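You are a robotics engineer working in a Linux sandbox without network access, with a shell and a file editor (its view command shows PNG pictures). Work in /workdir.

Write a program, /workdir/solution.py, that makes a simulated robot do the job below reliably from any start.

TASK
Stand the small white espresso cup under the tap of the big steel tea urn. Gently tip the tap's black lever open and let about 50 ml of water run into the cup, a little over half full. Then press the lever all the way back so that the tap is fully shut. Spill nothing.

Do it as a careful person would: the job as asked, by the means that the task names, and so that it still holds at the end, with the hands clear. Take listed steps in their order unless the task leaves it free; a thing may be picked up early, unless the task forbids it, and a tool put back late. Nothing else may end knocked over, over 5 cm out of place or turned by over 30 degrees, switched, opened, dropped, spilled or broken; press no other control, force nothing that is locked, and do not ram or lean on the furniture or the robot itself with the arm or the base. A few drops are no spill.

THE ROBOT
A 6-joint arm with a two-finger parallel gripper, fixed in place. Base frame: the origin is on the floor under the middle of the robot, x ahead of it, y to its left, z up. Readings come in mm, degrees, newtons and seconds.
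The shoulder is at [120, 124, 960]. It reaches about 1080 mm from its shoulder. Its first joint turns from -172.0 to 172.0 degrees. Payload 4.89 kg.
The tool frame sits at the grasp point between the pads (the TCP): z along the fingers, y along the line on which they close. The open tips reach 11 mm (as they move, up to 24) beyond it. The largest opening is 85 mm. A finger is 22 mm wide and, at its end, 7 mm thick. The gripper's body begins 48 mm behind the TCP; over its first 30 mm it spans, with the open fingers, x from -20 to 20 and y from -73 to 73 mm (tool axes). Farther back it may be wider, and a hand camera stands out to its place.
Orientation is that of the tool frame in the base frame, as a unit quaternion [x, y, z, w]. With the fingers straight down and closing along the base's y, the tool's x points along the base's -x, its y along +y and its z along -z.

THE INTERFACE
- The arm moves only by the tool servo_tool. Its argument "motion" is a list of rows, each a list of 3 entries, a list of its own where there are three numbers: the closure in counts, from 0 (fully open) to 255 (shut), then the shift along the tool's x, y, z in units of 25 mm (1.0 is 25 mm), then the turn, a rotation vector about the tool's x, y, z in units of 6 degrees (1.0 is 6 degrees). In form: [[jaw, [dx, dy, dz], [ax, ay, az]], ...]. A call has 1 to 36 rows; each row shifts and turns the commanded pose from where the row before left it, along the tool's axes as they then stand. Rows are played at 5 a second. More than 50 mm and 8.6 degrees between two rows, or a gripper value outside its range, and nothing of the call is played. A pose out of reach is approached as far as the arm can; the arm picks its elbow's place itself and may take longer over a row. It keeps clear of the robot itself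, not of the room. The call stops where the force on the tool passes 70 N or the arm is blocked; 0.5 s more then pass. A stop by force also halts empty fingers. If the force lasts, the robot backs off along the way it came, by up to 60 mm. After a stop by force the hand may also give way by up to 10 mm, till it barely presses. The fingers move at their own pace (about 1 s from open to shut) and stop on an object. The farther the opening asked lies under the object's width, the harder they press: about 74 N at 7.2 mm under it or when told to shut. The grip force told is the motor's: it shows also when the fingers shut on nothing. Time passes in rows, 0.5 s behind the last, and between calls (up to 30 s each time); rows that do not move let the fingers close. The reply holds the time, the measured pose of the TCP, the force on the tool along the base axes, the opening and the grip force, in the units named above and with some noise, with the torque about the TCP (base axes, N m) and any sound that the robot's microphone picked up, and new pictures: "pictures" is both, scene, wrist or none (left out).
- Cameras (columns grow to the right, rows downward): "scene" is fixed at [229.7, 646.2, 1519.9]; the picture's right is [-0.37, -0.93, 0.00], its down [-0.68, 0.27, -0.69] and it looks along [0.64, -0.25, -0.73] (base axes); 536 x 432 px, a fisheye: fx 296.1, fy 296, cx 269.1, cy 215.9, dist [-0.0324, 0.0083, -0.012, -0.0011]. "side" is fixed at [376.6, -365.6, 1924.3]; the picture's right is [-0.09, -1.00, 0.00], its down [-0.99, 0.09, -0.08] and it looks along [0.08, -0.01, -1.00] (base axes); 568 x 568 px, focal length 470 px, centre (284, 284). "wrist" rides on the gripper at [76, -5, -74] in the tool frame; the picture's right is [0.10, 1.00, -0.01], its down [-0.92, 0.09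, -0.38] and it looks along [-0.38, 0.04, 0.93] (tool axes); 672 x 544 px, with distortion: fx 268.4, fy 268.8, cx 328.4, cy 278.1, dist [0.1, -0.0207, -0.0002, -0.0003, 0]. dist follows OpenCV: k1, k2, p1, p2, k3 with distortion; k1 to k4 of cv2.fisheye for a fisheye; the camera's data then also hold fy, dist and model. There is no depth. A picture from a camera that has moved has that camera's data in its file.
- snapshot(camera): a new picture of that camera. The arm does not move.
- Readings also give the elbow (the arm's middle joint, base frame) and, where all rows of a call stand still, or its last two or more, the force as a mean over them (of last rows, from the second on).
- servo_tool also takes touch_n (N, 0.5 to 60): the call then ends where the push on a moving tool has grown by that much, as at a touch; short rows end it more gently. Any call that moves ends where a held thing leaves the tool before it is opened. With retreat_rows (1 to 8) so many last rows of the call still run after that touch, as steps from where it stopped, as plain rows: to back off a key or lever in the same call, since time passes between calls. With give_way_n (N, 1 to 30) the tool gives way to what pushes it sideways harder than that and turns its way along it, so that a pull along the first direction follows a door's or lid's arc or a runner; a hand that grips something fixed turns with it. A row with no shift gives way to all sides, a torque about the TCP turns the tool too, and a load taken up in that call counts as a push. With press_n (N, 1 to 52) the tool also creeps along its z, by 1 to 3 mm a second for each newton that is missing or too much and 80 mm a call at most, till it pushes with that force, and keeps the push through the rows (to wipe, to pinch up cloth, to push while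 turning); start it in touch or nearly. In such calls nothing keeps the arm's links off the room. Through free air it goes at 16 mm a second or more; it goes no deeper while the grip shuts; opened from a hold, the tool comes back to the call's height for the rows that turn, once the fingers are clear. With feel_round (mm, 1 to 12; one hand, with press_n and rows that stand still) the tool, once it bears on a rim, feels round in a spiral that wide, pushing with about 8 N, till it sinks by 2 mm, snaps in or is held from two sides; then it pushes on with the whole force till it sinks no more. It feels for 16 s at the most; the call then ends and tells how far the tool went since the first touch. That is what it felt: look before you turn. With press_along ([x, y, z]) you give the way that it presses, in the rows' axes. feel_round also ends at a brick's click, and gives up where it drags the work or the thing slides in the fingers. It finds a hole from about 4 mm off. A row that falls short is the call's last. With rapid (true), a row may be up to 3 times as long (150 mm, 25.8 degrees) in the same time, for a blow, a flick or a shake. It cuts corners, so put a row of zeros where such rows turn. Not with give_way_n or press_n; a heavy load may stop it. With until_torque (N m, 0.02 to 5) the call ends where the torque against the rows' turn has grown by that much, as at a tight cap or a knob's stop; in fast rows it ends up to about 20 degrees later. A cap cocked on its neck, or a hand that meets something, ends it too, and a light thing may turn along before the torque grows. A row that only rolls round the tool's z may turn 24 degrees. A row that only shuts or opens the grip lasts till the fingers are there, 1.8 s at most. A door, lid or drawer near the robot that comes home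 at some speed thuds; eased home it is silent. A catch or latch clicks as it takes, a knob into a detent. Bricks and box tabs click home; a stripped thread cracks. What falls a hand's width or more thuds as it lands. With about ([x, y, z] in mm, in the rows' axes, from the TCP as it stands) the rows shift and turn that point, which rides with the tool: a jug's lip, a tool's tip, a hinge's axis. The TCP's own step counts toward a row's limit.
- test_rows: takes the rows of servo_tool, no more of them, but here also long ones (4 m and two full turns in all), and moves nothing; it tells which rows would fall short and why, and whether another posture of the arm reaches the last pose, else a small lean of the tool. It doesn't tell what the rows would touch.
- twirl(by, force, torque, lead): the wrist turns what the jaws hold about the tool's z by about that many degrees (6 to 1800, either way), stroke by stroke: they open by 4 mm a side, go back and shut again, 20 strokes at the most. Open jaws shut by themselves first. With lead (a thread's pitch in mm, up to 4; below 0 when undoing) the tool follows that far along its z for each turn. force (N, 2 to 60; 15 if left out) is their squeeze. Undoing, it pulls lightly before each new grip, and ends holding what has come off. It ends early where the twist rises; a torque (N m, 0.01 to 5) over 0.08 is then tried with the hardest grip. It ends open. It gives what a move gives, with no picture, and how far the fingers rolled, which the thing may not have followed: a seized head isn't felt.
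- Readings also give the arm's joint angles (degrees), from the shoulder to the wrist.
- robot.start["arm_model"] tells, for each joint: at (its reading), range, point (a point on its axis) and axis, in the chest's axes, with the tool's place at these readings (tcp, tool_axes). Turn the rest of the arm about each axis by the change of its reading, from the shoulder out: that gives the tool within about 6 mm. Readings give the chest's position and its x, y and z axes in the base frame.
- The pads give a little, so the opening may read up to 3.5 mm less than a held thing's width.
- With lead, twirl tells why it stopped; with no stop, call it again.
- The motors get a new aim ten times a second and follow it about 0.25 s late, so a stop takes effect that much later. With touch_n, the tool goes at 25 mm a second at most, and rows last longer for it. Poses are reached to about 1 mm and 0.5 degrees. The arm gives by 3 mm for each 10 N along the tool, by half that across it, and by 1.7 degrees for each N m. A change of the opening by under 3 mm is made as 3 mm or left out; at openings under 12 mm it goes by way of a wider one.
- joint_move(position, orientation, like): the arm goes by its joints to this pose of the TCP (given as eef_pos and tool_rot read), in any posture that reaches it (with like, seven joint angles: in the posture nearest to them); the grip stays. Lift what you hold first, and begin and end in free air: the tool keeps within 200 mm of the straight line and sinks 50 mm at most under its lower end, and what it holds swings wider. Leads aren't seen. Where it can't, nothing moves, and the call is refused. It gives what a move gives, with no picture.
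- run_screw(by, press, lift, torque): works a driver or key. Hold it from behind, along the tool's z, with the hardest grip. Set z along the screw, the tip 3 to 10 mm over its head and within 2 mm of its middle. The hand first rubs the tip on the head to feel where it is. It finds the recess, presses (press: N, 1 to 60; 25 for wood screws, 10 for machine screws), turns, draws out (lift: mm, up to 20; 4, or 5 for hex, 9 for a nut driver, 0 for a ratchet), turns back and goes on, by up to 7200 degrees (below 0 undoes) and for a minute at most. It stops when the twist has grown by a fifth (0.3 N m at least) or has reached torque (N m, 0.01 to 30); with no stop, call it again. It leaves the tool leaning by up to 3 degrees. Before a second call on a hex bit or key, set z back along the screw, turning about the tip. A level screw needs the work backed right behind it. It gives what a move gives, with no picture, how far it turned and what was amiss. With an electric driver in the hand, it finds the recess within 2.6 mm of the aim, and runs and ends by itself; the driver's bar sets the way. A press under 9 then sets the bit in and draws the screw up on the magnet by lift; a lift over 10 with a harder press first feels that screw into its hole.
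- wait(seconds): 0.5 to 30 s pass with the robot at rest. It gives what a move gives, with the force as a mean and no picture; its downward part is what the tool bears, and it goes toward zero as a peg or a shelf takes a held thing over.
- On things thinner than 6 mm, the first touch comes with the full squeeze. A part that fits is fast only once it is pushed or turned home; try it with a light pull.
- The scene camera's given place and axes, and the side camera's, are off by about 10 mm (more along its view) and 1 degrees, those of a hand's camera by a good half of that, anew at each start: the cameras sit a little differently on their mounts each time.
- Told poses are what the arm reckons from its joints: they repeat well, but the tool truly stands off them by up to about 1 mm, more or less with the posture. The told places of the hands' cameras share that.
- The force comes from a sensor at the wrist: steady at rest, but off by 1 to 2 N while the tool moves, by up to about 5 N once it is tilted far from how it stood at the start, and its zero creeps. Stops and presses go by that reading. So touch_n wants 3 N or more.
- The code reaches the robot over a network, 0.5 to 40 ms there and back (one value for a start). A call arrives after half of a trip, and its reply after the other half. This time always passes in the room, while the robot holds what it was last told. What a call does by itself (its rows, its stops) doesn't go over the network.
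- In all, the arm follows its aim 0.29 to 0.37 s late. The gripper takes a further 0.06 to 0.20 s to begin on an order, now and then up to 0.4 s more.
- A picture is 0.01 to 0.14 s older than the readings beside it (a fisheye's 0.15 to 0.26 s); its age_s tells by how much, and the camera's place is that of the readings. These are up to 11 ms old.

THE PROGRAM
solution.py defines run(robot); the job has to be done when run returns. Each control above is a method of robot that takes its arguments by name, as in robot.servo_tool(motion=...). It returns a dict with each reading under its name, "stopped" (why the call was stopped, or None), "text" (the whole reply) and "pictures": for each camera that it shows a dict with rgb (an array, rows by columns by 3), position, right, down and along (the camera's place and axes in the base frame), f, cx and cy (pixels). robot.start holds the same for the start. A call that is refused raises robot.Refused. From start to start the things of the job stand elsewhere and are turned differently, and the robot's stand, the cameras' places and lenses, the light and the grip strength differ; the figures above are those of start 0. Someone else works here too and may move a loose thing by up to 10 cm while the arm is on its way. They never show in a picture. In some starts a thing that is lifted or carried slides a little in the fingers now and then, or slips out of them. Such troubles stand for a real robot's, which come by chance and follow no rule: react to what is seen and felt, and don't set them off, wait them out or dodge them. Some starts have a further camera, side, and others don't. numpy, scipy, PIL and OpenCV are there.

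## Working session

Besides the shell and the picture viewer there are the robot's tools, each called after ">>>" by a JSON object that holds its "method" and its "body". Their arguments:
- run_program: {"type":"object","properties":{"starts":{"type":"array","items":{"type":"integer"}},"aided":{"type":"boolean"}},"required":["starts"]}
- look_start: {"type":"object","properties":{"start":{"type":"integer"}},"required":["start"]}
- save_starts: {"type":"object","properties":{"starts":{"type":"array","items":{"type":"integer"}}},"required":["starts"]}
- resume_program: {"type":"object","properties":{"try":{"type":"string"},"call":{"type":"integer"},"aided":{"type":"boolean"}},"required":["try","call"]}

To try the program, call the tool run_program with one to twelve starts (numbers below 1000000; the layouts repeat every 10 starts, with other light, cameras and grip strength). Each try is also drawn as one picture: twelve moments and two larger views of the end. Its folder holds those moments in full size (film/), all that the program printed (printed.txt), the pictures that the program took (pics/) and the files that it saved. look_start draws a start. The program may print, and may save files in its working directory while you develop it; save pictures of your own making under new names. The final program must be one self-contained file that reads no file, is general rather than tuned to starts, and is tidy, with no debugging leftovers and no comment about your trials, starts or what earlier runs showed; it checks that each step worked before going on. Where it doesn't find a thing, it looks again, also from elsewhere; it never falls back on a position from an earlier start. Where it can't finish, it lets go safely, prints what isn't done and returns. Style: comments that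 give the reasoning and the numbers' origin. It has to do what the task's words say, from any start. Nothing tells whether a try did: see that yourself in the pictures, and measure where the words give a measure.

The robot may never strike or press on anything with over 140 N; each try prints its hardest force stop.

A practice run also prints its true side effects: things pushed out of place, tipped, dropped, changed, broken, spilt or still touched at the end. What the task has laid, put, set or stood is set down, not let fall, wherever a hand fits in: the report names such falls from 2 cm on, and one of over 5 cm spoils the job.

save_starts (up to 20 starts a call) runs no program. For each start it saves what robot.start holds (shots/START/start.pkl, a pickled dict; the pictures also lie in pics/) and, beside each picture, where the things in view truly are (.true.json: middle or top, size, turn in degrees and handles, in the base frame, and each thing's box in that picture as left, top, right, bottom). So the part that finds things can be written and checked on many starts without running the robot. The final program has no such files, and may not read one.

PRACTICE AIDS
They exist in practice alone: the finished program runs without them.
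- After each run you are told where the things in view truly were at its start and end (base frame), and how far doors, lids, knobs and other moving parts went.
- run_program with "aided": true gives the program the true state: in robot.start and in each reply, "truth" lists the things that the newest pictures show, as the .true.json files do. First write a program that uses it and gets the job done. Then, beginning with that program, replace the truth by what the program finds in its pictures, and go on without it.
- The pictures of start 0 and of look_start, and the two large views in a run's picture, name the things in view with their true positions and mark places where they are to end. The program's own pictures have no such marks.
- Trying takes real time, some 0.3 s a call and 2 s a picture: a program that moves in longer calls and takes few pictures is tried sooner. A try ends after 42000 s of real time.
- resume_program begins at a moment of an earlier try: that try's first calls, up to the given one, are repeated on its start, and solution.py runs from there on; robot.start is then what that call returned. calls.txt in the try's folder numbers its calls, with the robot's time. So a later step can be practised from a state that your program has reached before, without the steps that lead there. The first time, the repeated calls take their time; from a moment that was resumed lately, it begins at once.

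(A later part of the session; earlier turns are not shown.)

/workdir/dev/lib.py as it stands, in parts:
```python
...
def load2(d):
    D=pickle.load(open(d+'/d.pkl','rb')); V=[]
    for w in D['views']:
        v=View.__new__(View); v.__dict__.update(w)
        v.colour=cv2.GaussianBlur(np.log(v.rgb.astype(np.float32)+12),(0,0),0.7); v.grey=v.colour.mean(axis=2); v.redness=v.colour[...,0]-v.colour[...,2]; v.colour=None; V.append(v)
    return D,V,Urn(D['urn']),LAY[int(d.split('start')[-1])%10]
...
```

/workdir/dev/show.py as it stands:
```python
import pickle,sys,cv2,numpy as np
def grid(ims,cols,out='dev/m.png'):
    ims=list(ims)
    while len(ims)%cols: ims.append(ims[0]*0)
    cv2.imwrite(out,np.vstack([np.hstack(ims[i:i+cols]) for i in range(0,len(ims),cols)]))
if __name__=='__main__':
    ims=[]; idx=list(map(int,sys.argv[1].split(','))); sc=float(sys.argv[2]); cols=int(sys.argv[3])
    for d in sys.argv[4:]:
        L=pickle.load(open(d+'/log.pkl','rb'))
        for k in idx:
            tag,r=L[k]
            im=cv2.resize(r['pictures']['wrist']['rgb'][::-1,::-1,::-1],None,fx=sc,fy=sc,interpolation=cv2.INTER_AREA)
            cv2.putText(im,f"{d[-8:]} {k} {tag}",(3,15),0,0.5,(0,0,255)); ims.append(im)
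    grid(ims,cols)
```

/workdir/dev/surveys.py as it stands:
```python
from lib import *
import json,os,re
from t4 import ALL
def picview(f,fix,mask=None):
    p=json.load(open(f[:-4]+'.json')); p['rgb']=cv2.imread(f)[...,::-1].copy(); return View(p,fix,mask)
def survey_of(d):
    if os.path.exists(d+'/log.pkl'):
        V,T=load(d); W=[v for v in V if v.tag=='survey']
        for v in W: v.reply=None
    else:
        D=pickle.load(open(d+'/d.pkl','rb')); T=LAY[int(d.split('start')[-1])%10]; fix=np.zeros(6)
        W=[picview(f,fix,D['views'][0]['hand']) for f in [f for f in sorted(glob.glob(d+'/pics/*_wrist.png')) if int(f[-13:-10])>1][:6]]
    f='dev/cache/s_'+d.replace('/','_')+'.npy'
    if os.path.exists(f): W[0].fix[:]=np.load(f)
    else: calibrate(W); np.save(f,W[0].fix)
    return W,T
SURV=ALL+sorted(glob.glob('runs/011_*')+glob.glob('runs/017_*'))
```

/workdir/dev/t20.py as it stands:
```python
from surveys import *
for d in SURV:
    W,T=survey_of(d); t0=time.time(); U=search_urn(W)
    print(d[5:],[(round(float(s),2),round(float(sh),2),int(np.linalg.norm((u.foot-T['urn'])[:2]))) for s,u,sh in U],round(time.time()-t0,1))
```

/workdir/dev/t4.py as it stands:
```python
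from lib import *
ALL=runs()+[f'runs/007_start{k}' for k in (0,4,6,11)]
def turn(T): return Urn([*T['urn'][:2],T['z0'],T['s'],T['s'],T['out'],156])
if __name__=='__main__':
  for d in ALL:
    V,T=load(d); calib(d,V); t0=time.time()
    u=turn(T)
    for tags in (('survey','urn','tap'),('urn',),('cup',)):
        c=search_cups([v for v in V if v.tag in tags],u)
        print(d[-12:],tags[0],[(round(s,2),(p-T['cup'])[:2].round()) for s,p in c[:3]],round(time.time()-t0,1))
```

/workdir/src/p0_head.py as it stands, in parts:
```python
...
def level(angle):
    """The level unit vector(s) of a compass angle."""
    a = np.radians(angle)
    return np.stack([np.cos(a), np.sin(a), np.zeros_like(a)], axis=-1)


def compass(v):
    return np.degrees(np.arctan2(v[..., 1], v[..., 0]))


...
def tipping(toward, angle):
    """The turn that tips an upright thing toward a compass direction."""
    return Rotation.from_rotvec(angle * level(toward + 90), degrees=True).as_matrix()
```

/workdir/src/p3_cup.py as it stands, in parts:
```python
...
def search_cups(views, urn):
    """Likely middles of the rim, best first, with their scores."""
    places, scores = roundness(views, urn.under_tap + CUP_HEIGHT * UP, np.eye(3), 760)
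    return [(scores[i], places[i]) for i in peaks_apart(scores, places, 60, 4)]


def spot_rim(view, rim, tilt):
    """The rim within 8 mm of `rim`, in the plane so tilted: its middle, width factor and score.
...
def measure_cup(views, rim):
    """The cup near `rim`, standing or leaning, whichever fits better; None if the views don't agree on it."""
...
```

```bash
cd /workdir && for d in runs/017_start2[0134]; do echo $d; sed -n '/begin_plan/,/stand_cup/p' $d/log.txt | grep -v 'snap' | sed 's/stopped in row \([0-9]*\): the force on the tool changed by as much as was asked; the commanded po[a-z]*/TOUCH \1/' | cut -c1-170 | grep -v ' 0.[0-2] $'; done
```

```text
runs/017_start20
== 50.9 v14 begin_plan plan m 5.9 c 2.5 handle 180 appr [ 544.3 -556.4 1012.3 -104.    80.     0. ] way [array([ 544.3, -556.4,  949.3, -104. ,   52. ,    0. ]), array([ 
== 50.9 v15 cup_has_stayed True 
48 54.3 13  [544.2, -556.5, 956.5] [-0.3, -0.1, 0.0] 85.3 0.0 [([547.0, -543.0, 910.0], 75.0, 0, [883.0, 938.0]), 0.0]
== 54.3 v16 cup_has_stayed True 
50 56.2 6  [543.9, -556.0, 932.3] [-0.1, -0.2, 0.1] 85.3 0.1 [([547.0, -543.0, 910.0], 75.0, 0, [883.0, 938.0]), 0.0]
== 56.2 v17 cup_has_stayed True 
52 59.2 11  [544.1, -555.3, 932.4] [-1.4, -0.3, -0.1] 85.3 0.0 [([547.0, -543.0, 910.0], 75.0, 0, [883.0, 938.0]), 0.0]
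53 61.5 5  [544.2, -555.3, 932.5] [-1.6, -0.4, 0.0] 58.8 24.1 [([547.0, -543.0, 910.0], 76.0, 0, [883.0, 938.0]), 0.0]
== 61.5 v17 grip_cup True 
54 67.8 15  [489.1, -657.1, 949.5] [-1.6, -0.6, -1.2] 58.8 24.6 [([491.0, -644.0, 927.0], 81.0, 0, [900.0, 955.0]), 0.0]
55 71.2 19 TOUCH 14 [489.1, -657.7, 932.4] [-1.2, -0.4, 0.1] 58.8 23.7 [([491.0, -645.0, 910.0], 81.0, 0, [883.0, 938.0]), 0.0]
57 76.7 15  [495.6, -614.5, 988.1] [-1.7, -0.7, -0.7] 84.8 0.1 [([491.0, -645.0, 910.0], 81.0, 0, [883.0, 938.0]), 0.0]
== 76.7 v17 let_go None 
== 82.3 v20 find_cup [3] [ 488.  -663.1  938.2] w 0.99 h 82.0 lean 0 s 2.86 off 3.8
== 82.3 v20 stand_cup None 
runs/017_start21
== 55.3 v14 begin_plan plan m 2.8 c 5.2 handle -145 appr [ 412.6 -398.8 1037.3    9.    80.     0. ] way [array([ 412.6, -398.8,  974.3,    9. ,   52. ,    0. ]), array([
== 55.3 v15 cup_has_stayed True 
49 58.7 13  [412.3, -398.7, 981.5] [-0.2, 0.0, 1.1] 85.1 0.0 [([403.0, -411.0, 933.0], -138.0, 0, [905.0, 962.0]), 0.0]
== 58.7 v16 cup_has_stayed True 
51 60.7 6  [413.0, -398.2, 957.2] [-0.3, -0.1, 0.7] 85.1 0.1 [([403.0, -411.0, 933.0], -138.0, 0, [905.0, 962.0]), 0.0]
== 60.7 v17 cup_has_stayed True 
53 63.8 11  [413.0, -399.8, 956.7] [1.1, -0.9, 1.1] 85.1 0.1 [([403.0, -411.0, 933.0], -138.0, 0, [905.0, 962.0]), 0.0]
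54 66.0 5  [412.9, -400.1, 958.0] [1.3, 0.0, 3.6] 61.9 47.1 [([403.0, -412.0, 933.0], -139.0, 0, [905.0, 962.0]), 0.0]
== 66.0 v17 grip_cup True 
55 78.2 36  [366.0, -668.4, 973.7] [1.0, 0.1, -1.2] 61.6 44.7 [([360.0, -665.0, 931.0], 119.0, 16, [890.0, 973.0]), 0.0]
56 81.1 7  [363.6, -718.6, 973.8] [0.7, -0.2, -2.0] 61.6 44.1 [([357.0, -715.0, 932.0], 119.0, 16, [890.0, 974.0]), 0.0]
57 82.4 19 TOUCH 4 [363.5, -718.6, 973.4] [0.5, 0.0, -0.3] 61.6 44.2 [([357.0, -715.0, 931.0], 119.0, 16, [890.0, 973.0]), 0.0]
59 88.1 15  [365.4, -675.9, 1028.6] [1.0, 0.3, -0.9] 85.1 0.1 [([358.0, -714.0, 931.0], 120.0, 16, [889.0, 974.0]), 0.0]
== 88.1 v17 let_go None 
== 94.0 v20 find_cup [3] [ 365.4 -723.4  962. ] w 1.02 h 120.0 lean 16 s 2.65 off 5.7
== 101.6 v20 begin_plan plan m -4.8 c 7.9 handle -156 appr [ 359.1 -659.7 1037.9  -83.2   31.3    6.4] way [array([ 364.8, -718.5,  976. ,  -84. ,   46. ,    0. ]), array
== 101.6 v21 cup_has_stayed True 
77 105.6 16  [362.3, -701.0, 982.1] [2.1, 0.4, -0.7] 85.1 0.0 [([358.0, -714.0, 931.0], 120.0, 16, [889.0, 974.0]), 0.0]
== 105.6 v21 cup_has_stayed True 
78 107.9 8  [365.9, -720.3, 957.7] [2.7, 0.6, -0.9] 85.1 0.0 [([358.0, -714.0, 931.0], 120.0, 16, [889.0, 974.0]), 0.0]
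== 107.9 v21 cup_has_stayed True 
79 108.9 2  [365.2, -719.1, 957.9] [2.6, 0.8, -0.9] 85.1 0.0 [([358.0, -714.0, 931.0], 120.0, 16, [889.0, 974.0]), 0.0]
80 111.2 5  [365.2, -718.9, 958.2] [2.5, 0.3, 0.7] 61.2 37.3 [([358.0, -715.0, 932.0], 120.0, 17, [889.0, 974.0]), 0.0]
== 111.2 v21 grip_cup True 
81 117.1 18  [365.8, -722.0, 975.8] [1.3, -0.1, -1.8] 61.2 28.7 [([356.0, -709.0, 952.0], 111.0, 5, [921.0, 983.0]), 0.0]
82 120.8 20 TOUCH 16 [365.6, -721.6, 958.4] [1.8, 0.2, -1.0] 61.2 28.9 [([356.0, -709.0, 935.0], 111.0, 5, [904.0, 966.0]), 0.0]
84 126.4 15  [368.5, -673.3, 1008.9] [1.4, 0.0, -0.7] 85.1 0.0 [([356.0, -712.0, 933.0], 114.0, 0, [905.0, 961.0]), 0.0]
== 126.4 v21 let_go None 
== 132.5 v24 find_cup [3] [ 364.5 -728.4  960.6] w 1.02 h 114.0 lean 0 s 2.81 off 3.4
== 132.5 v24 stand_cup None 
runs/017_start23
== 56.2 v14 begin_plan plan m 6.7 c 4.1 handle 145 appr [ 417.7 -307.5 1049.7 -103.    80.     0. ] way [array([ 417.7, -307.5,  986.7, -103. ,   46. ,    0. ]), array([ 
== 56.2 v15 cup_has_stayed True 
49 59.7 13  [418.2, -307.3, 993.5] [0.5, 0.0, 0.3] 85.2 0.0 [([375.0, -310.0, 943.0], 39.0, 16, [902.0, 985.0]), 0.0]
== 59.7 v16 cup_has_stayed False 
52 65.3 17  [417.7, -307.3, 1073.0] [0.3, 0.1, -0.8] 85.2 0.1 [([375.0, -310.0, 943.0], 39.0, 16, [902.0, 985.0]), 0.0]
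== 65.3 v16 let_go None 
== 71.4 v19 find_cup [3] [ 365.9 -317.4  974.6] w 1.00 h 50.0 lean 16 s 2.32 off 343.8
== 79.6 v19 begin_plan plan m 5.0 c 3.5 handle 145 appr [ 365.7 -313.2 1050.5  -96.1   80.    -9.1] way [array([ 366.3, -312.4,  988.6,  -95. ,   46. ,    0. ]), array([ 
== 79.6 v20 cup_has_stayed True 
66 83.1 13  [366.1, -313.3, 994.2] [0.6, 0.7, 0.1] 85.2 0.0 [([375.0, -310.0, 943.0], 39.0, 16, [902.0, 985.0]), 0.0]
== 83.1 v21 cup_has_stayed True 
68 85.1 6  [365.7, -313.8, 970.9] [0.1, 0.6, 0.0] 85.2 0.1 [([375.0, -310.0, 943.0], 39.0, 16, [902.0, 985.0]), 0.0]
== 85.1 v22 cup_has_stayed True 
70 89.4 17  [365.5, -313.6, 970.5] [1.1, 0.6, -0.1] 85.2 0.1 [([375.0, -310.0, 943.0], 39.0, 16, [902.0, 985.0]), 0.0]
71 91.7 5  [365.5, -313.5, 970.8] [1.3, 0.5, 0.7] 62.8 43.7 [([374.0, -310.0, 943.0], 39.0, 16, [902.0, 985.0]), 0.0]
== 91.7 v22 grip_cup True 
72 105.3 36  [536.5, -550.1, 990.3] [1.6, 0.4, -1.9] 61.2 48.2 [([544.0, -538.0, 967.0], 56.0, 8, [930.0, 1003.0]), 0.0]
73 108.2 6  [550.4, -597.8, 990.0] [1.1, 0.2, -1.3] 61.2 47.9 [([558.0, -586.0, 967.0], 56.0, 8, [930.0, 1003.0]), 0.0]
74 112.5 21 TOUCH 19 [550.3, -598.2, 968.7] [1.2, 0.1, 0.3] 61.2 47.5 [([558.0, -586.0, 945.0], 56.0, 8, [909.0, 982.0]), 0.0]
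76 118.1 15  [537.2, -550.5, 1019.1] [1.3, -0.3, -0.1] 85.2 0.1 [([559.0, -584.0, 943.0], 55.0, 16, [902.0, 985.0]), 0.0]
== 118.1 v22 let_go None 
== 124.0 v25 find_cup [3] [ 552.8 -592.4  975.8] w 1.05 h 66.0 lean 16 s 2.75 off 12.6
== 133.7 v25 begin_plan plan m 3.8 c 5.8 handle 145 appr [ 551.5 -588.4 1051.8  -80.1   32.8   -9.1] way [array([ 551.9, -587.5,  989.8,  -79. ,   46. ,    0. ]), array([
== 133.7 v26 cup_has_stayed True 
90 137.1 13  [552.4, -587.9, 995.4] [1.2, -0.3, -0.1] 85.2 0.2 [([559.0, -584.0, 943.0], 55.0, 16, [902.0, 985.0]), 0.0]
== 137.1 v26 cup_has_stayed True 
91 139.0 6  [552.0, -588.6, 971.6] [1.8, 0.0, -0.1] 85.2 0.1 [([559.0, -584.0, 943.0], 55.0, 16, [902.0, 985.0]), 0.0]
== 139.0 v26 cup_has_stayed True 
92 140.1 2  [551.3, -587.8, 971.8] [2.0, 0.3, -0.1] 85.2 0.1 [([559.0, -584.0, 943.0], 55.0, 16, [902.0, 985.0]), 0.0]
93 142.2 4  [550.9, -588.3, 971.9] [1.9, -0.1, -0.1] 62.8 31.8 [([558.0, -584.0, 943.0], 55.0, 16, [902.0, 985.0]), 0.0]
== 142.2 v26 grip_cup True 
94 147.9 17  [551.5, -596.6, 990.0] [1.0, 0.3, -1.4] 62.8 32.4 [([561.0, -585.0, 965.0], 60.0, 3, [935.0, 995.0]), 0.0]
95 151.7 20 TOUCH 16 [551.6, -597.8, 971.1] [1.7, 0.0, 0.4] 62.8 31.5 [([561.0, -586.0, 946.0], 60.0, 2, [916.0, 976.0]), 0.0]
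97 157.3 15  [538.0, -550.7, 1021.1] [1.8, -0.5, -0.7] 85.2 0.1 [([561.0, -588.0, 945.0], 60.0, 0, [917.0, 974.0]), 0.0]
== 157.3 v26 let_go None 
== 163.2 v29 find_cup [3] [ 551.3 -604.9  973.5] w 1.04 h 62.0 lean 0 s 2.96 off 3.2
== 163.2 v29 stand_cup None 
runs/017_start24
== 56.4 v14 begin_plan plan m 5.5 c 3.6 handle 145 appr [ 793.1 -349.4 1029.3  -87.    80.     0. ] way [array([ 793.1, -349.4,  966.3,  -87. ,   46. ,    0. ]), array([ 
== 56.4 v15 cup_has_stayed True 
49 59.8 13  [793.1, -348.8, 974.6] [0.1, -0.2, 1.3] 85.3 0.1 [([803.0, -338.0, 926.0], 58.0, 0, [899.0, 954.0]), 0.0]
== 59.8 v16 cup_has_stayed True 
51 62.0 7  [792.8, -349.9, 948.8] [-0.7, 0.0, 1.7] 85.3 0.0 [([803.0, -338.0, 926.0], 58.0, 0, [899.0, 954.0]), 0.0]
== 62.0 v17 cup_has_stayed True 
53 65.4 13  [792.1, -349.3, 949.6] [-1.5, 0.2, 1.7] 85.3 0.1 [([803.0, -338.0, 926.0], 58.0, 0, [899.0, 954.0]), 0.0]
54 67.7 5  [792.0, -349.3, 949.7] [-1.7, 0.1, 1.7] 61.6 27.8 [([802.0, -338.0, 926.0], 58.0, 0, [899.0, 954.0]), 0.0]
== 67.7 v17 grip_cup True 
55 82.3 36  [528.6, -553.0, 965.7] [-1.2, 0.2, 0.9] 61.6 27.5 [([536.0, -540.0, 942.0], 72.0, 0, [914.0, 970.0]), 0.0]
56 86.7 11  [513.7, -624.6, 965.5] [-1.9, 0.5, 1.0] 61.6 27.8 [([521.0, -611.0, 942.0], 74.0, 0, [914.0, 970.0]), 0.0]
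57 90.2 19 TOUCH 15 [513.4, -624.0, 949.8] [-1.4, 0.1, 2.9] 61.6 28.0 [([521.0, -611.0, 926.0], 74.0, 0, [899.0, 954.0]), 0.0]
59 96.3 17  [513.4, -624.3, 1030.1] [-1.7, -0.2, 1.4] 85.3 0.2 [([521.0, -611.0, 926.0], 74.0, 0, [899.0, 954.0]), 0.0]
== 96.3 v17 let_go None 
== 103.8 v20 find_cup [3] [ 515.1 -629.   953.1] w 1.02 h 74.0 lean 0 s 2.93 off 3.8
== 103.8 v20 stand_cup None 
```

```bash
cd /workdir
cat > dev/t22.py <<'E'
from lib import *
from scipy.optimize import minimize
for d,ks in (('runs/017_start21',((17,120),(21,114))),('runs/017_start23',((11,39),(16,39),(22,55))),('runs/011_start2',((15,192),(24,192))),('runs/011_start16',((15,73),(18,73)))):
  D,V,u,T=load2(d)
  for k,h in ks:
    W=V[k:k+3]; c=measure_cup(W,search_cups(W,u)[0][1])
    def f(x): return -np.mean([spot_rim(v,c.rim,tipping(compass(x),np.hypot(*x)))[2] for v in W])
    x0=c.lean*level(c.handle)[:2]; r=minimize(f,x0,method='Nelder-Mead',options=dict(initial_simplex=x0+np.array([[3,0],[-2,3],[-2,-3]]),xatol=.3,fatol=1))
    print(d,k,'true yaw',h,'handle',c.handle,'lean',c.lean,'free',round(compass(r.x)%360),round(np.hypot(*r.x),1),round(-f(x0),2),round(-r.fun,2),r.nfev)
E
timeout 570 python dev/t22.py
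```

```text
runs/017_start21 17 true yaw 120 handle 120.0 lean 16 free 110 17.7 2.24 2.31 22
runs/017_start21 21 true yaw 114 handle 114.0 lean 0 free 127 1.1 2.45 2.46 21
runs/017_start23 11 true yaw 39 handle 42.0 lean 0 free 23 0.6 2.15 2.16 22
runs/017_start23 16 true yaw 39 handle 50.0 lean 16 free 38 14.7 2.05 2.13 24
runs/017_start23 22 true yaw 55 handle 66.0 lean 16 free 57 15.9 2.32 2.41 23
runs/011_start2 15 true yaw 192 handle 188.0 lean 16 free 200 15.7 2.13 2.3 25
runs/011_start2 24 true yaw 192 handle 188.0 lean 16 free 197 15.0 1.96 2.03 25
runs/011_start16 15 true yaw 73 handle 74.0 lean 16 free 71 15.5 2.08 2.1 23
runs/011_start16 18 true yaw 73 handle 74.0 lean 16 free 73 15.3 2.14 2.15 25
```

```bash
cd /workdir && wc -l src/*.py dev/*.py && cat src/p0_head.py src/p1_view.py src/p2_urn.py
```

```text
    63 src/p0_head.py
   188 src/p1_view.py
   148 src/p2_urn.py
   117 src/p3_cup.py
   248 src/p4_room.py
    91 src/p5_arm.py
    22 src/p6_water.py
   321 src/p7_job.py
    52 dev/base.py
     4 dev/crop.py
    14 dev/cupsets.py
    23 dev/data.py
    11 dev/e1.py
    26 dev/e2.py
    18 dev/e3.py
    38 dev/e4.py
    16 dev/e5.py
    21 dev/e6.py
     4 dev/e7.py
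     6 dev/e8.py
    17 dev/e9.py
    45 dev/lib.py
     9 dev/logm.py
    14 dev/mont.py
     4 dev/q.py
     9 dev/series.py
    14 dev/show.py
    16 dev/spy.py
    13 dev/summ.py
    12 dev/summ2.py
    17 dev/surveys.py
    37 dev/t1.py
    14 dev/t10.py
    12 dev/t11.py
     6 dev/t12.py
    10 dev/t13.py
    19 dev/t14.py
    25 dev/t15.py
     6 dev/t16.py
     7 dev/t17.py
     7 dev/t18.py
    16 dev/t19.py
    16 dev/t2.py
     4 dev/t20.py
    20 dev/t21.py
     9 dev/t22.py
    26 dev/t3.py
    10 dev/t4.py
     8 dev/t5.py
    13 dev/t6.py
    30 dev/t7.py
    11 dev/t8.py
     9 dev/t9.py
    46 dev/tail.py
  1962 total
"""Draw about 50 ml of water from the tea urn into the espresso cup.

Everything is found with the wrist camera, by fitting the outlines of the urn's
foot, the lever and the cup's rim to pictures from several sides. The hand works
with its camera underneath: that keeps the last joint mid-range and lets the
camera look into the cup while the fingers hold the lever, so the tap is shut by
the water level that is seen and not by a clock.

Lengths are in mm and angles in degrees. A pose is [x, y, z, heading, pitch, bank]:
the TCP, the compass direction of the fingers, how far they point below level, and
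how far the line on which they close is off level.
"""
import contextlib
import itertools
import math
from types import SimpleNamespace

import cv2
import numpy as np
from scipy import ndimage
from scipy.optimize import least_squares
from scipy.signal import fftconvolve
from scipy.spatial import cKDTree
from scipy.spatial.transform import Rotation

UP = np.array([0.0, 0.0, 1.0])


class Unfinished(Exception):
    """A step that can't be done; the text says which."""


def unit(v):
    return v / np.linalg.norm(v, axis=-1, keepdims=True)


def level(angle):
    """The level unit vector(s) of a compass angle."""
    a = np.radians(angle)
    return np.stack([np.cos(a), np.sin(a), np.zeros_like(a)], axis=-1)


def compass(v):
    return np.degrees(np.arctan2(v[..., 1], v[..., 0]))


def wrap(angle):
    return (angle + 180.0) % 360.0 - 180.0


def ring(centre, radius, angle, height=0.0):
    """Points round an upright axis; radius, angle and height broadcast."""
    return (centre + np.asarray(radius, float)[..., None] * level(angle)
            + np.asarray(height, float)[..., None] * UP)


def first_of(entries):
    return entries[0]


def tipping(toward, angle):
    """The turn that tips an upright thing toward a compass direction."""
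    return Rotation.from_rotvec(angle * level(toward + 90), degrees=True).as_matrix()


# ---------------------------------------------------------------- pictures

MOUNT_DOUBT = np.array([4, 4, 7, 0.4, 0.4, 0.4])  # how far off the camera's mount is told
GRAIN = 0.008  # in log brightness: what the smoothed noise of a picture stays under


class View:
    """One wrist picture with the camera's pose.

    `fix` is the correction of the camera's mount (shift, then turn, in its own
    axes). All views share that array, so calibrating improves earlier ones too.
    """

    def __init__(self, picture, fix, hand_mask=None):
        self.rgb = picture["rgb"]
        self.told_place = np.array(picture["position"], float)
        self.told_axes = np.column_stack([picture[k] for k in ("right", "down", "along")])
        self.focal = np.array([picture["f"], picture.get("fy", picture["f"])])
        self.middle = np.array([picture["cx"], picture["cy"]])
        self.dist = np.array(picture.get("dist", np.zeros(5)), float)
        self.fix = fix
        self.hand = np.zeros(self.rgb.shape[:2], bool) if hand_mask is None else hand_mask
        # In log brightness a contrast doesn't depend on the exposure; the offset
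        # keeps the grain in black parts from counting as contrast.
        colour = cv2.GaussianBlur(np.log(self.rgb.astype(np.float32) + 12), (0, 0), 0.7)
        self.grey, self.redness = colour.mean(axis=2), colour[..., 0] - colour[..., 2]

    @property
    def place(self):
        return self.told_place + self.told_axes @ self.fix[:3]

    @property
    def axes(self):
        return self.told_axes @ cv2.Rodrigues(np.radians(self.fix[3:]))[0]

    def project(self, points):
        """Pixels of base-frame points; far off the picture for points out of view."""
        q = (points - self.place) @ self.axes
        depth = np.maximum(q[..., 2], 1e-3)
        x, y = q[..., 0] / depth, q[..., 1] / depth
        r2 = x * x + y * y
        k1, k2, p1, p2, k3 = self.dist
        gain = 1 + r2 * (k1 + r2 * (k2 + r2 * k3))
        bent = np.stack([x * gain + 2 * p1 * x * y + p2 * (r2 + 2 * x * x),
                         y * gain + 2 * p2 * x * y + p1 * (r2 + 2 * y * y)], axis=-1)
        # Beyond about 56 degrees off the axis the lens polynomial folds back.
        return np.where((r2 < 2.2)[..., None], bent * self.focal + self.middle, -1e3)

    def rays(self, pixels):
        """Unit rays of pixels, in the camera's axes."""
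        bent = ((pixels - self.middle) / self.focal).reshape(-1, 1, 2)
        flat = cv2.undistortPoints(bent, np.eye(3), self.dist).reshape(pixels.shape)
        return unit(np.concatenate([flat, np.ones_like(flat[..., :1])], axis=-1))

    def at(self, pixels, image=None):
        """Values of a one-channel image; NaN off the picture or behind the hand."""
        image = self.grey if image is None else image
        shown = np.where(self.hand, np.float32(np.nan), image)
        where = [pixels[..., 1].ravel(), pixels[..., 0].ravel()]
        return ndimage.map_coordinates(shown, where, order=1, cval=np.nan).reshape(pixels.shape[:-1])

    def sample(self, points, image=None):
        return self.at(self.project(points), image)


def hand_mask(view, place, axes):
    """The pixels that the open gripper covers, for a camera so mounted on the tool."""
    rows, columns = np.indices(view.grey.shape, dtype=float)
    rays = view.rays(np.stack([columns, rows], axis=-1)) @ axes.T
    mask = np.zeros(view.grey.shape, bool)
    for x in (-18, -11, -5, 0, 5, 11, 18):  # cut the gripper in planes across its width
        reach = (x - place[0]) / np.minimum(rays[..., 0], -1e-3)
        y, z = np.abs(place[1] + reach * rays[..., 1]), place[2] + reach * rays[..., 2]
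        if abs(x) <= 11:
            mask |= (y > 41) & (y < 53) & (z < 12) & (z > -45)  # fingers
        mask |= (y < 76) & (z < -30) & (z > -140) & ((y > 75 + z) | (z < -48))  # links, palm
    return ndimage.binary_dilation(mask, iterations=8)


def mean_of_seen(values, axis, least=1):
    """The mean without the NaNs; divided by `least` where fewer than that are seen."""
    return np.nansum(values, axis) / np.maximum(np.isfinite(values).sum(axis), least)


def calibrate(views):
    """Correct the camera's mount, which is told some 5 mm and half a degree off.

    Two rays to one feature of the room meet only if the mount is right.
    """
    sift = cv2.SIFT_create(nfeatures=700, contrastThreshold=0.015)
    features = []
    for view in views:
        grey = cv2.cvtColor(view.rgb, cv2.COLOR_RGB2GRAY)
        points, marks = sift.detectAndCompute(grey, (~view.hand).astype(np.uint8))
        if len(points) > 10:
            # OpenCV's SIFT tells places a quarter pixel too far right and down.
            features.append((view, view.rays(np.array([p.pt for p in points]) - 0.25), marks))

    def misses(a, rays_a, b, rays_b):
        """How far the rays pass each other, in pixels."""
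        base = unit(b.place - a.place)
        ra, rb = rays_a @ a.axes.T, rays_b @ b.axes.T
        na, nb = np.cross(base, ra), np.cross(base, rb)
        return a.focal[0] * (na * rb).sum(1) / np.sqrt((na ** 2 + nb ** 2).sum(1))

    pairs = []
    for (a, rays_a, marks_a), (b, rays_b, marks_b) in itertools.combinations(features, 2):
        found = [(m.queryIdx, m.trainIdx) for m, n in cv2.BFMatcher().knnMatch(marks_a, marks_b, 2)
                 if m.distance < 0.75 * n.distance]
        if len(found) >= 5 and np.linalg.norm(b.place - a.place) > 30:
            i, j = np.transpose(found)
            near = np.abs(misses(a, rays_a[i], b, rays_b[j])) < 6
            pairs.append((a, rays_a[i[near]], b, rays_b[j[near]]))
    fix = views[0].fix

    def residuals(x):
        fix[:] = x
        return np.concatenate([soften(misses(*pair) / 0.5) for pair in pairs] + [x / MOUNT_DOUBT])

    fix[:] = least_squares(residuals, fix.copy(), x_scale=MOUNT_DOUBT).x
    return sum(len(p[1]) for p in pairs)


def soften(r):
    """Residuals reshaped so that least squares on them is Cauchy's robust fit."""
    return np.sign(r) * np.sqrt(np.log1p(r * r))


def find_edges(view, points, along, brighter, reach):
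    """Look across an outline for its edge, up to `reach` pixels to each side.

    The outline has `points`, its directions `along` there, and vectors that point
    to its `brighter` side (zero if either side may be). Gives the edge's pixels,
    the outline's normals in the picture and the edge's steepness (0 if unseen).
    """
    pixels = view.project(points)
    normals = unit((view.project(points + 0.1 * along) - pixels)[:, ::-1] * [1, -1] + 1e-9)
    side = np.sign(((view.project(points + 0.1 * brighter) - pixels) * normals).sum(1))[:, None]
    steps = np.arange(-reach - 1, reach + 1.01, 0.25)
    values = view.at(pixels[:, None] + steps[:, None] * normals[:, None])
    slope = (values[:, 8:] - values[:, :-8]) / 2
    slope = np.nan_to_num(np.where(side == 0, np.abs(slope), slope * side))
    steps = steps[4:-4]
    peaks = np.where(slope == ndimage.maximum_filter1d(slope, 5, axis=1), slope, 0)
    peaks[:, [0, -1]] = 0
    best = np.argmax(peaks * np.exp(-0.5 * (steps / reach) ** 2), axis=1)
    steepness = peaks[np.arange(len(best)), best]
    return pixels + steps[best, None] * normals, normals, np.where(np.isfinite(values).all(1), steepness, np.nan)


def fit_outline(views, outline, start, doubt, reaches, clear_edge, with_mount=False):
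    """Move a thing's figures until its outline lies on the edges in all views.

    outline(figures, view) gives what find_edges takes; `doubt` is how far each
    figure may be from `start`; an edge counts fully from the steepness
    `clear_edge` on. Gives the figures and, for each view, the share of the
    outline that lies within a pixel of an edge.
    """
    fix, count = views[0].fix, len(start)
    if with_mount:
        start, doubt = np.r_[start, fix], np.r_[doubt, MOUNT_DOUBT * with_mount]
    x = start = np.array(start, float)

    def offsets(x):
        if with_mount:
            fix[:] = x[count:]
        return [((view.project(outline(x[:count], view)[0]) - pixels) * normals).sum(1)
                for view, (pixels, normals, _) in zip(views, edges)]

    def residuals(x):
        return np.r_[soften(np.concatenate(offsets(x)) / noise) * np.concatenate(weights),
                     (x - start) / doubt]

    for reach in reaches:
        edges = [find_edges(view, *outline(x[:count], view), reach) for view in views]
        weights = [np.clip(np.nan_to_num(e[2]) / clear_edge, 0, 1) for e in edges]
        noise = max(0.6, reach / 4)
        x = least_squares(residuals, x, x_scale=doubt, ftol=1e-3).x
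    shares = [np.mean(w * (np.abs(off) < 1)) for w, off in zip(weights, offsets(x))]
    return x[:count], np.array(shares)


def join(*pieces):
    """One outline from pieces (points, along, brighter)."""
    return [np.concatenate([np.broadcast_to(piece[k], piece[0].shape) for piece in pieces])
            for k in range(3)]


# ---------------------------------------------------------------- the urn

# The urn's shape, measured in calibrated pictures; heights are over the counter.
# Its size is fitted anew each time, as one factor for widths and one for heights.
FOOT_RADIUS, FOOT_LOW, FOOT_HIGH = 113, 5, 95  # the black band under the steel
TAP_RADIUS = 156  # spout and lever share an upright axis this far from the urn's
SPOUT_RADIUS, SPOUT_LOW = 8.5, 101
PIVOT_HEIGHT, LEVER_TOP = 148, 198
LEVER_WIDTH, LEVER_THICKNESS, LEVER_ROUNDING = 17.5, 10.5, 3
URN_TOP = 440  # the knob of the lid


class Urn:
    """Figures: x, y, counter height, width factor, height factor, tap's compass angle, tap's radius."""

    def __init__(self, figures):
        self.figures = np.array(figures, float)
        self.foot = self.figures[:3]
        self.counter, self.wide, self.tall, self.facing, reach = self.figures[2:]
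        self.out = level(self.facing)
        self.under_tap = self.foot + reach * self.wide * self.out
        self.pivot = self.under_tap + PIVOT_HEIGHT * self.tall * UP
        self.lever_top = self.under_tap + LEVER_TOP * self.tall * UP


def foot_outline(figures, view):
    """The black band's upper and lower edge and its two sides."""
    urn = Urn(figures)
    radius, sight = FOOT_RADIUS * urn.wide, view.place - urn.foot
    front = compass(sight) + np.linspace(-62, 62, 24)
    graze = math.degrees(math.acos(min(1.0, radius / np.linalg.norm(sight[:2]))))
    heights = np.linspace(0.3, 0.9, 6) * FOOT_HIGH * urn.tall
    return join((ring(urn.foot, radius, front, FOOT_HIGH * urn.tall), level(front + 90), UP),
                (ring(urn.foot, radius - 1, front, FOOT_LOW * urn.tall), level(front + 90), -UP),
                *[(ring(urn.foot, radius, side, heights), UP, level(side))
                  for side in compass(sight) + np.array([-graze, graze])])


def lever_outline(figures, view):
    """The upright lever's two sides and its top, which are those of a rounded box."""
    urn = Urn(figures)
    sight = view.place - urn.lever_top
    turn, rise = math.radians(compass(sight) - urn.facing), math.asin(unit(sight)[2])
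    flat_width, flat_depth = LEVER_WIDTH / 2 - LEVER_ROUNDING, LEVER_THICKNESS / 2 - LEVER_ROUNDING
    half = flat_width * abs(math.cos(turn)) + flat_depth * abs(math.sin(turn)) + LEVER_ROUNDING
    across = level(urn.facing + 90)
    far_edge = ring(urn.lever_top, -flat_depth - LEVER_ROUNDING * math.sin(rise), urn.facing,
                    LEVER_ROUNDING * (math.cos(rise) - 1))
    return join((far_edge + np.linspace(-4, 4, 4)[:, None] * across, across, UP),
                *[(ring(urn.lever_top, half * urn.wide, side, -np.linspace(5, 32, 12)), UP, level(side))
                  for side in compass(sight) + np.array([-90, 90])])


def urn_outline(figures, view):
    """Foot, lever, and the chrome spout, which may be lighter or darker than what is behind it."""
    urn = Urn(figures)
    mouth = urn.under_tap + SPOUT_LOW * urn.tall * UP
    radius, sight = SPOUT_RADIUS * urn.wide, compass(view.place - mouth)
    front = sight + np.linspace(-40, 40, 5)
    return join(foot_outline(figures, view), lever_outline(figures, view),
                (ring(mouth, radius, front), level(front + 90), UP),
                *[(ring(mouth, radius, sight + side, np.linspace(2, 14, 5)), UP, 0 * UP)
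                  for side in (-90, 90)])


def peaks_apart(scores, places, apart, count):
    """Indices of the best scores whose places are at least `apart` from each other."""
    scores, found = scores.copy(), []
    while len(found) < count and scores.max() > 0:
        found.append(int(np.argmax(scores)))
        scores[np.linalg.norm((places - places[found[-1]])[:, :2], axis=1) < apart] = 0
    return found


def places_in_reach(step, nearest, farthest):
    """A level grid round the arm's first joint."""
    x, y = np.mgrid[-farthest:farthest:step, -farthest:farthest:step].reshape(2, -1)
    keep = (np.hypot(x, y) > nearest) & (np.hypot(x, y) < farthest) & (x > -0.4 * np.abs(y))
    return np.column_stack([x, y, np.zeros_like(x)])[keep].astype(float)


def urn_likeness(views, places):
    """About 1 where an urn stands: a black band between the lighter counter and tall, even steel."""
    def contrast(turns, inside, outside):
        """Between probes (radius, height) that are farther from the band's edge than the search is coarse."""
        dark, light = [view.sample(ring(here, radius, sight + turns, height)) for radius, height in (inside, outside)]
        return mean_of_seen(np.clip(light - dark, -0.3, 1), 1, len(turns) / 2)

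    scores, front = np.full((len(views), len(places)), np.nan), np.linspace(-40, 40, 4)
    for view, score in zip(views, scores):
        seen = np.isfinite(view.sample(places))
        here = places[seen, None]
        sight = compass(view.place - here)
        over = contrast(front, (FOOT_RADIUS, 72), (FOOT_RADIUS, 122))
        under = contrast(front, (FOOT_RADIUS, 30), (FOOT_RADIUS + 30, 0))
        beside = contrast([-80, 80], (FOOT_RADIUS - 25, 25), (FOOT_RADIUS + 28, 25))
        steel = [view.sample(ring(here, FOOT_RADIUS, sight + front, height)) for height in (122, 210, 270, 330)]
        uneven = mean_of_seen(np.minimum(np.abs(np.diff(steel, axis=0)), 0.6), (0, 2))
        score[seen] = np.minimum(over, under) * (1 + 0.3 * beside - uneven)
    return mean_of_seen(scores, 0, least=2)


def search_urn(views):
    """The likeliest urn, and its likeness times the share of its outline that was found."""
    heights = np.arange(760, 1061, 20)  # tables to high counters
    places = (places_in_reach(20, 500, 1300)[:, None] + heights[:, None] * UP).reshape(-1, 3)
    fits = [fit_foot(views, places[index]) for index in peaks_apart(urn_likeness(views, places), places, 150, 4)]
    return sorted([(share * urn_likeness(views, urn.foot[None])[0], urn, share) for urn, share in fits], key=first_of, reverse=True)


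def fit_foot(views, foot):
    """An urn whose black band fits the views, and the share of the band's outline that was found."""
    seeing = [view for view in views if np.isfinite(view.sample(foot + 50 * UP))] or views
    figures, shares = fit_outline(seeing, foot_outline, [*foot, 1, 1, 0, TAP_RADIUS],
                                  [30, 30, 30, 0.03, 0.03, 1, 1], (14, 10, 6, 3, 2), 0.05)
    return Urn(figures), shares.mean()


def search_lever(views, urn):
    """The urn turned so that its lever lies on a dark upright bar, and that bar's contrast."""
    facings = np.arange(0, 360, 0.5)[:, None]
    heights = np.linspace(PIVOT_HEIGHT + 16, LEVER_TOP - 6, 4) * urn.tall
    bars = ring(urn.foot, TAP_RADIUS * urn.wide, facings, heights)
    scores = []
    for view in views:
        sight = compass(view.place - bars)
        left, inner_left, inner_right, right = [view.sample(ring(bars, r, sight + 90)) for r in (-15, -3, 3, 15)]
        contrast = np.clip(np.minimum(left, right) - np.maximum(inner_left, inner_right), -0.2, 0.5)
        scores.append(np.where(np.abs(wrap(sight - facings)) < 100, contrast, np.nan))
    scores = mean_of_seen(np.array(scores), (0, 2), least=3 * len(heights))
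    best = np.argmax(ndimage.gaussian_filter1d(scores, 2, mode="wrap"))
    return Urn([*urn.figures[:5], facings[best, 0], TAP_RADIUS]), scores[best]


def fit_urn(views, urn):
    """The urn fitted closely, and the share of its outline that was found in each view."""
    doubt = [10, 10, 10, 0.03, 0.03, 4, 4]
    figures, _ = fit_outline(views, urn_outline, urn.figures, doubt, (10, 6, 3), 0.05)
    figures, shares = fit_outline(views, urn_outline, figures, doubt, (3, 2), 0.05, with_mount=0.3)
    return Urn(figures), shares


def lever_is_there(view, urn):
    """Whether a close view shows the lever's edges within a few mm of where they should be."""
    steepness = find_edges(view, *lever_outline(urn.figures, view), 8)[2]
    return np.mean(steepness < 0.06) < 0.3
```

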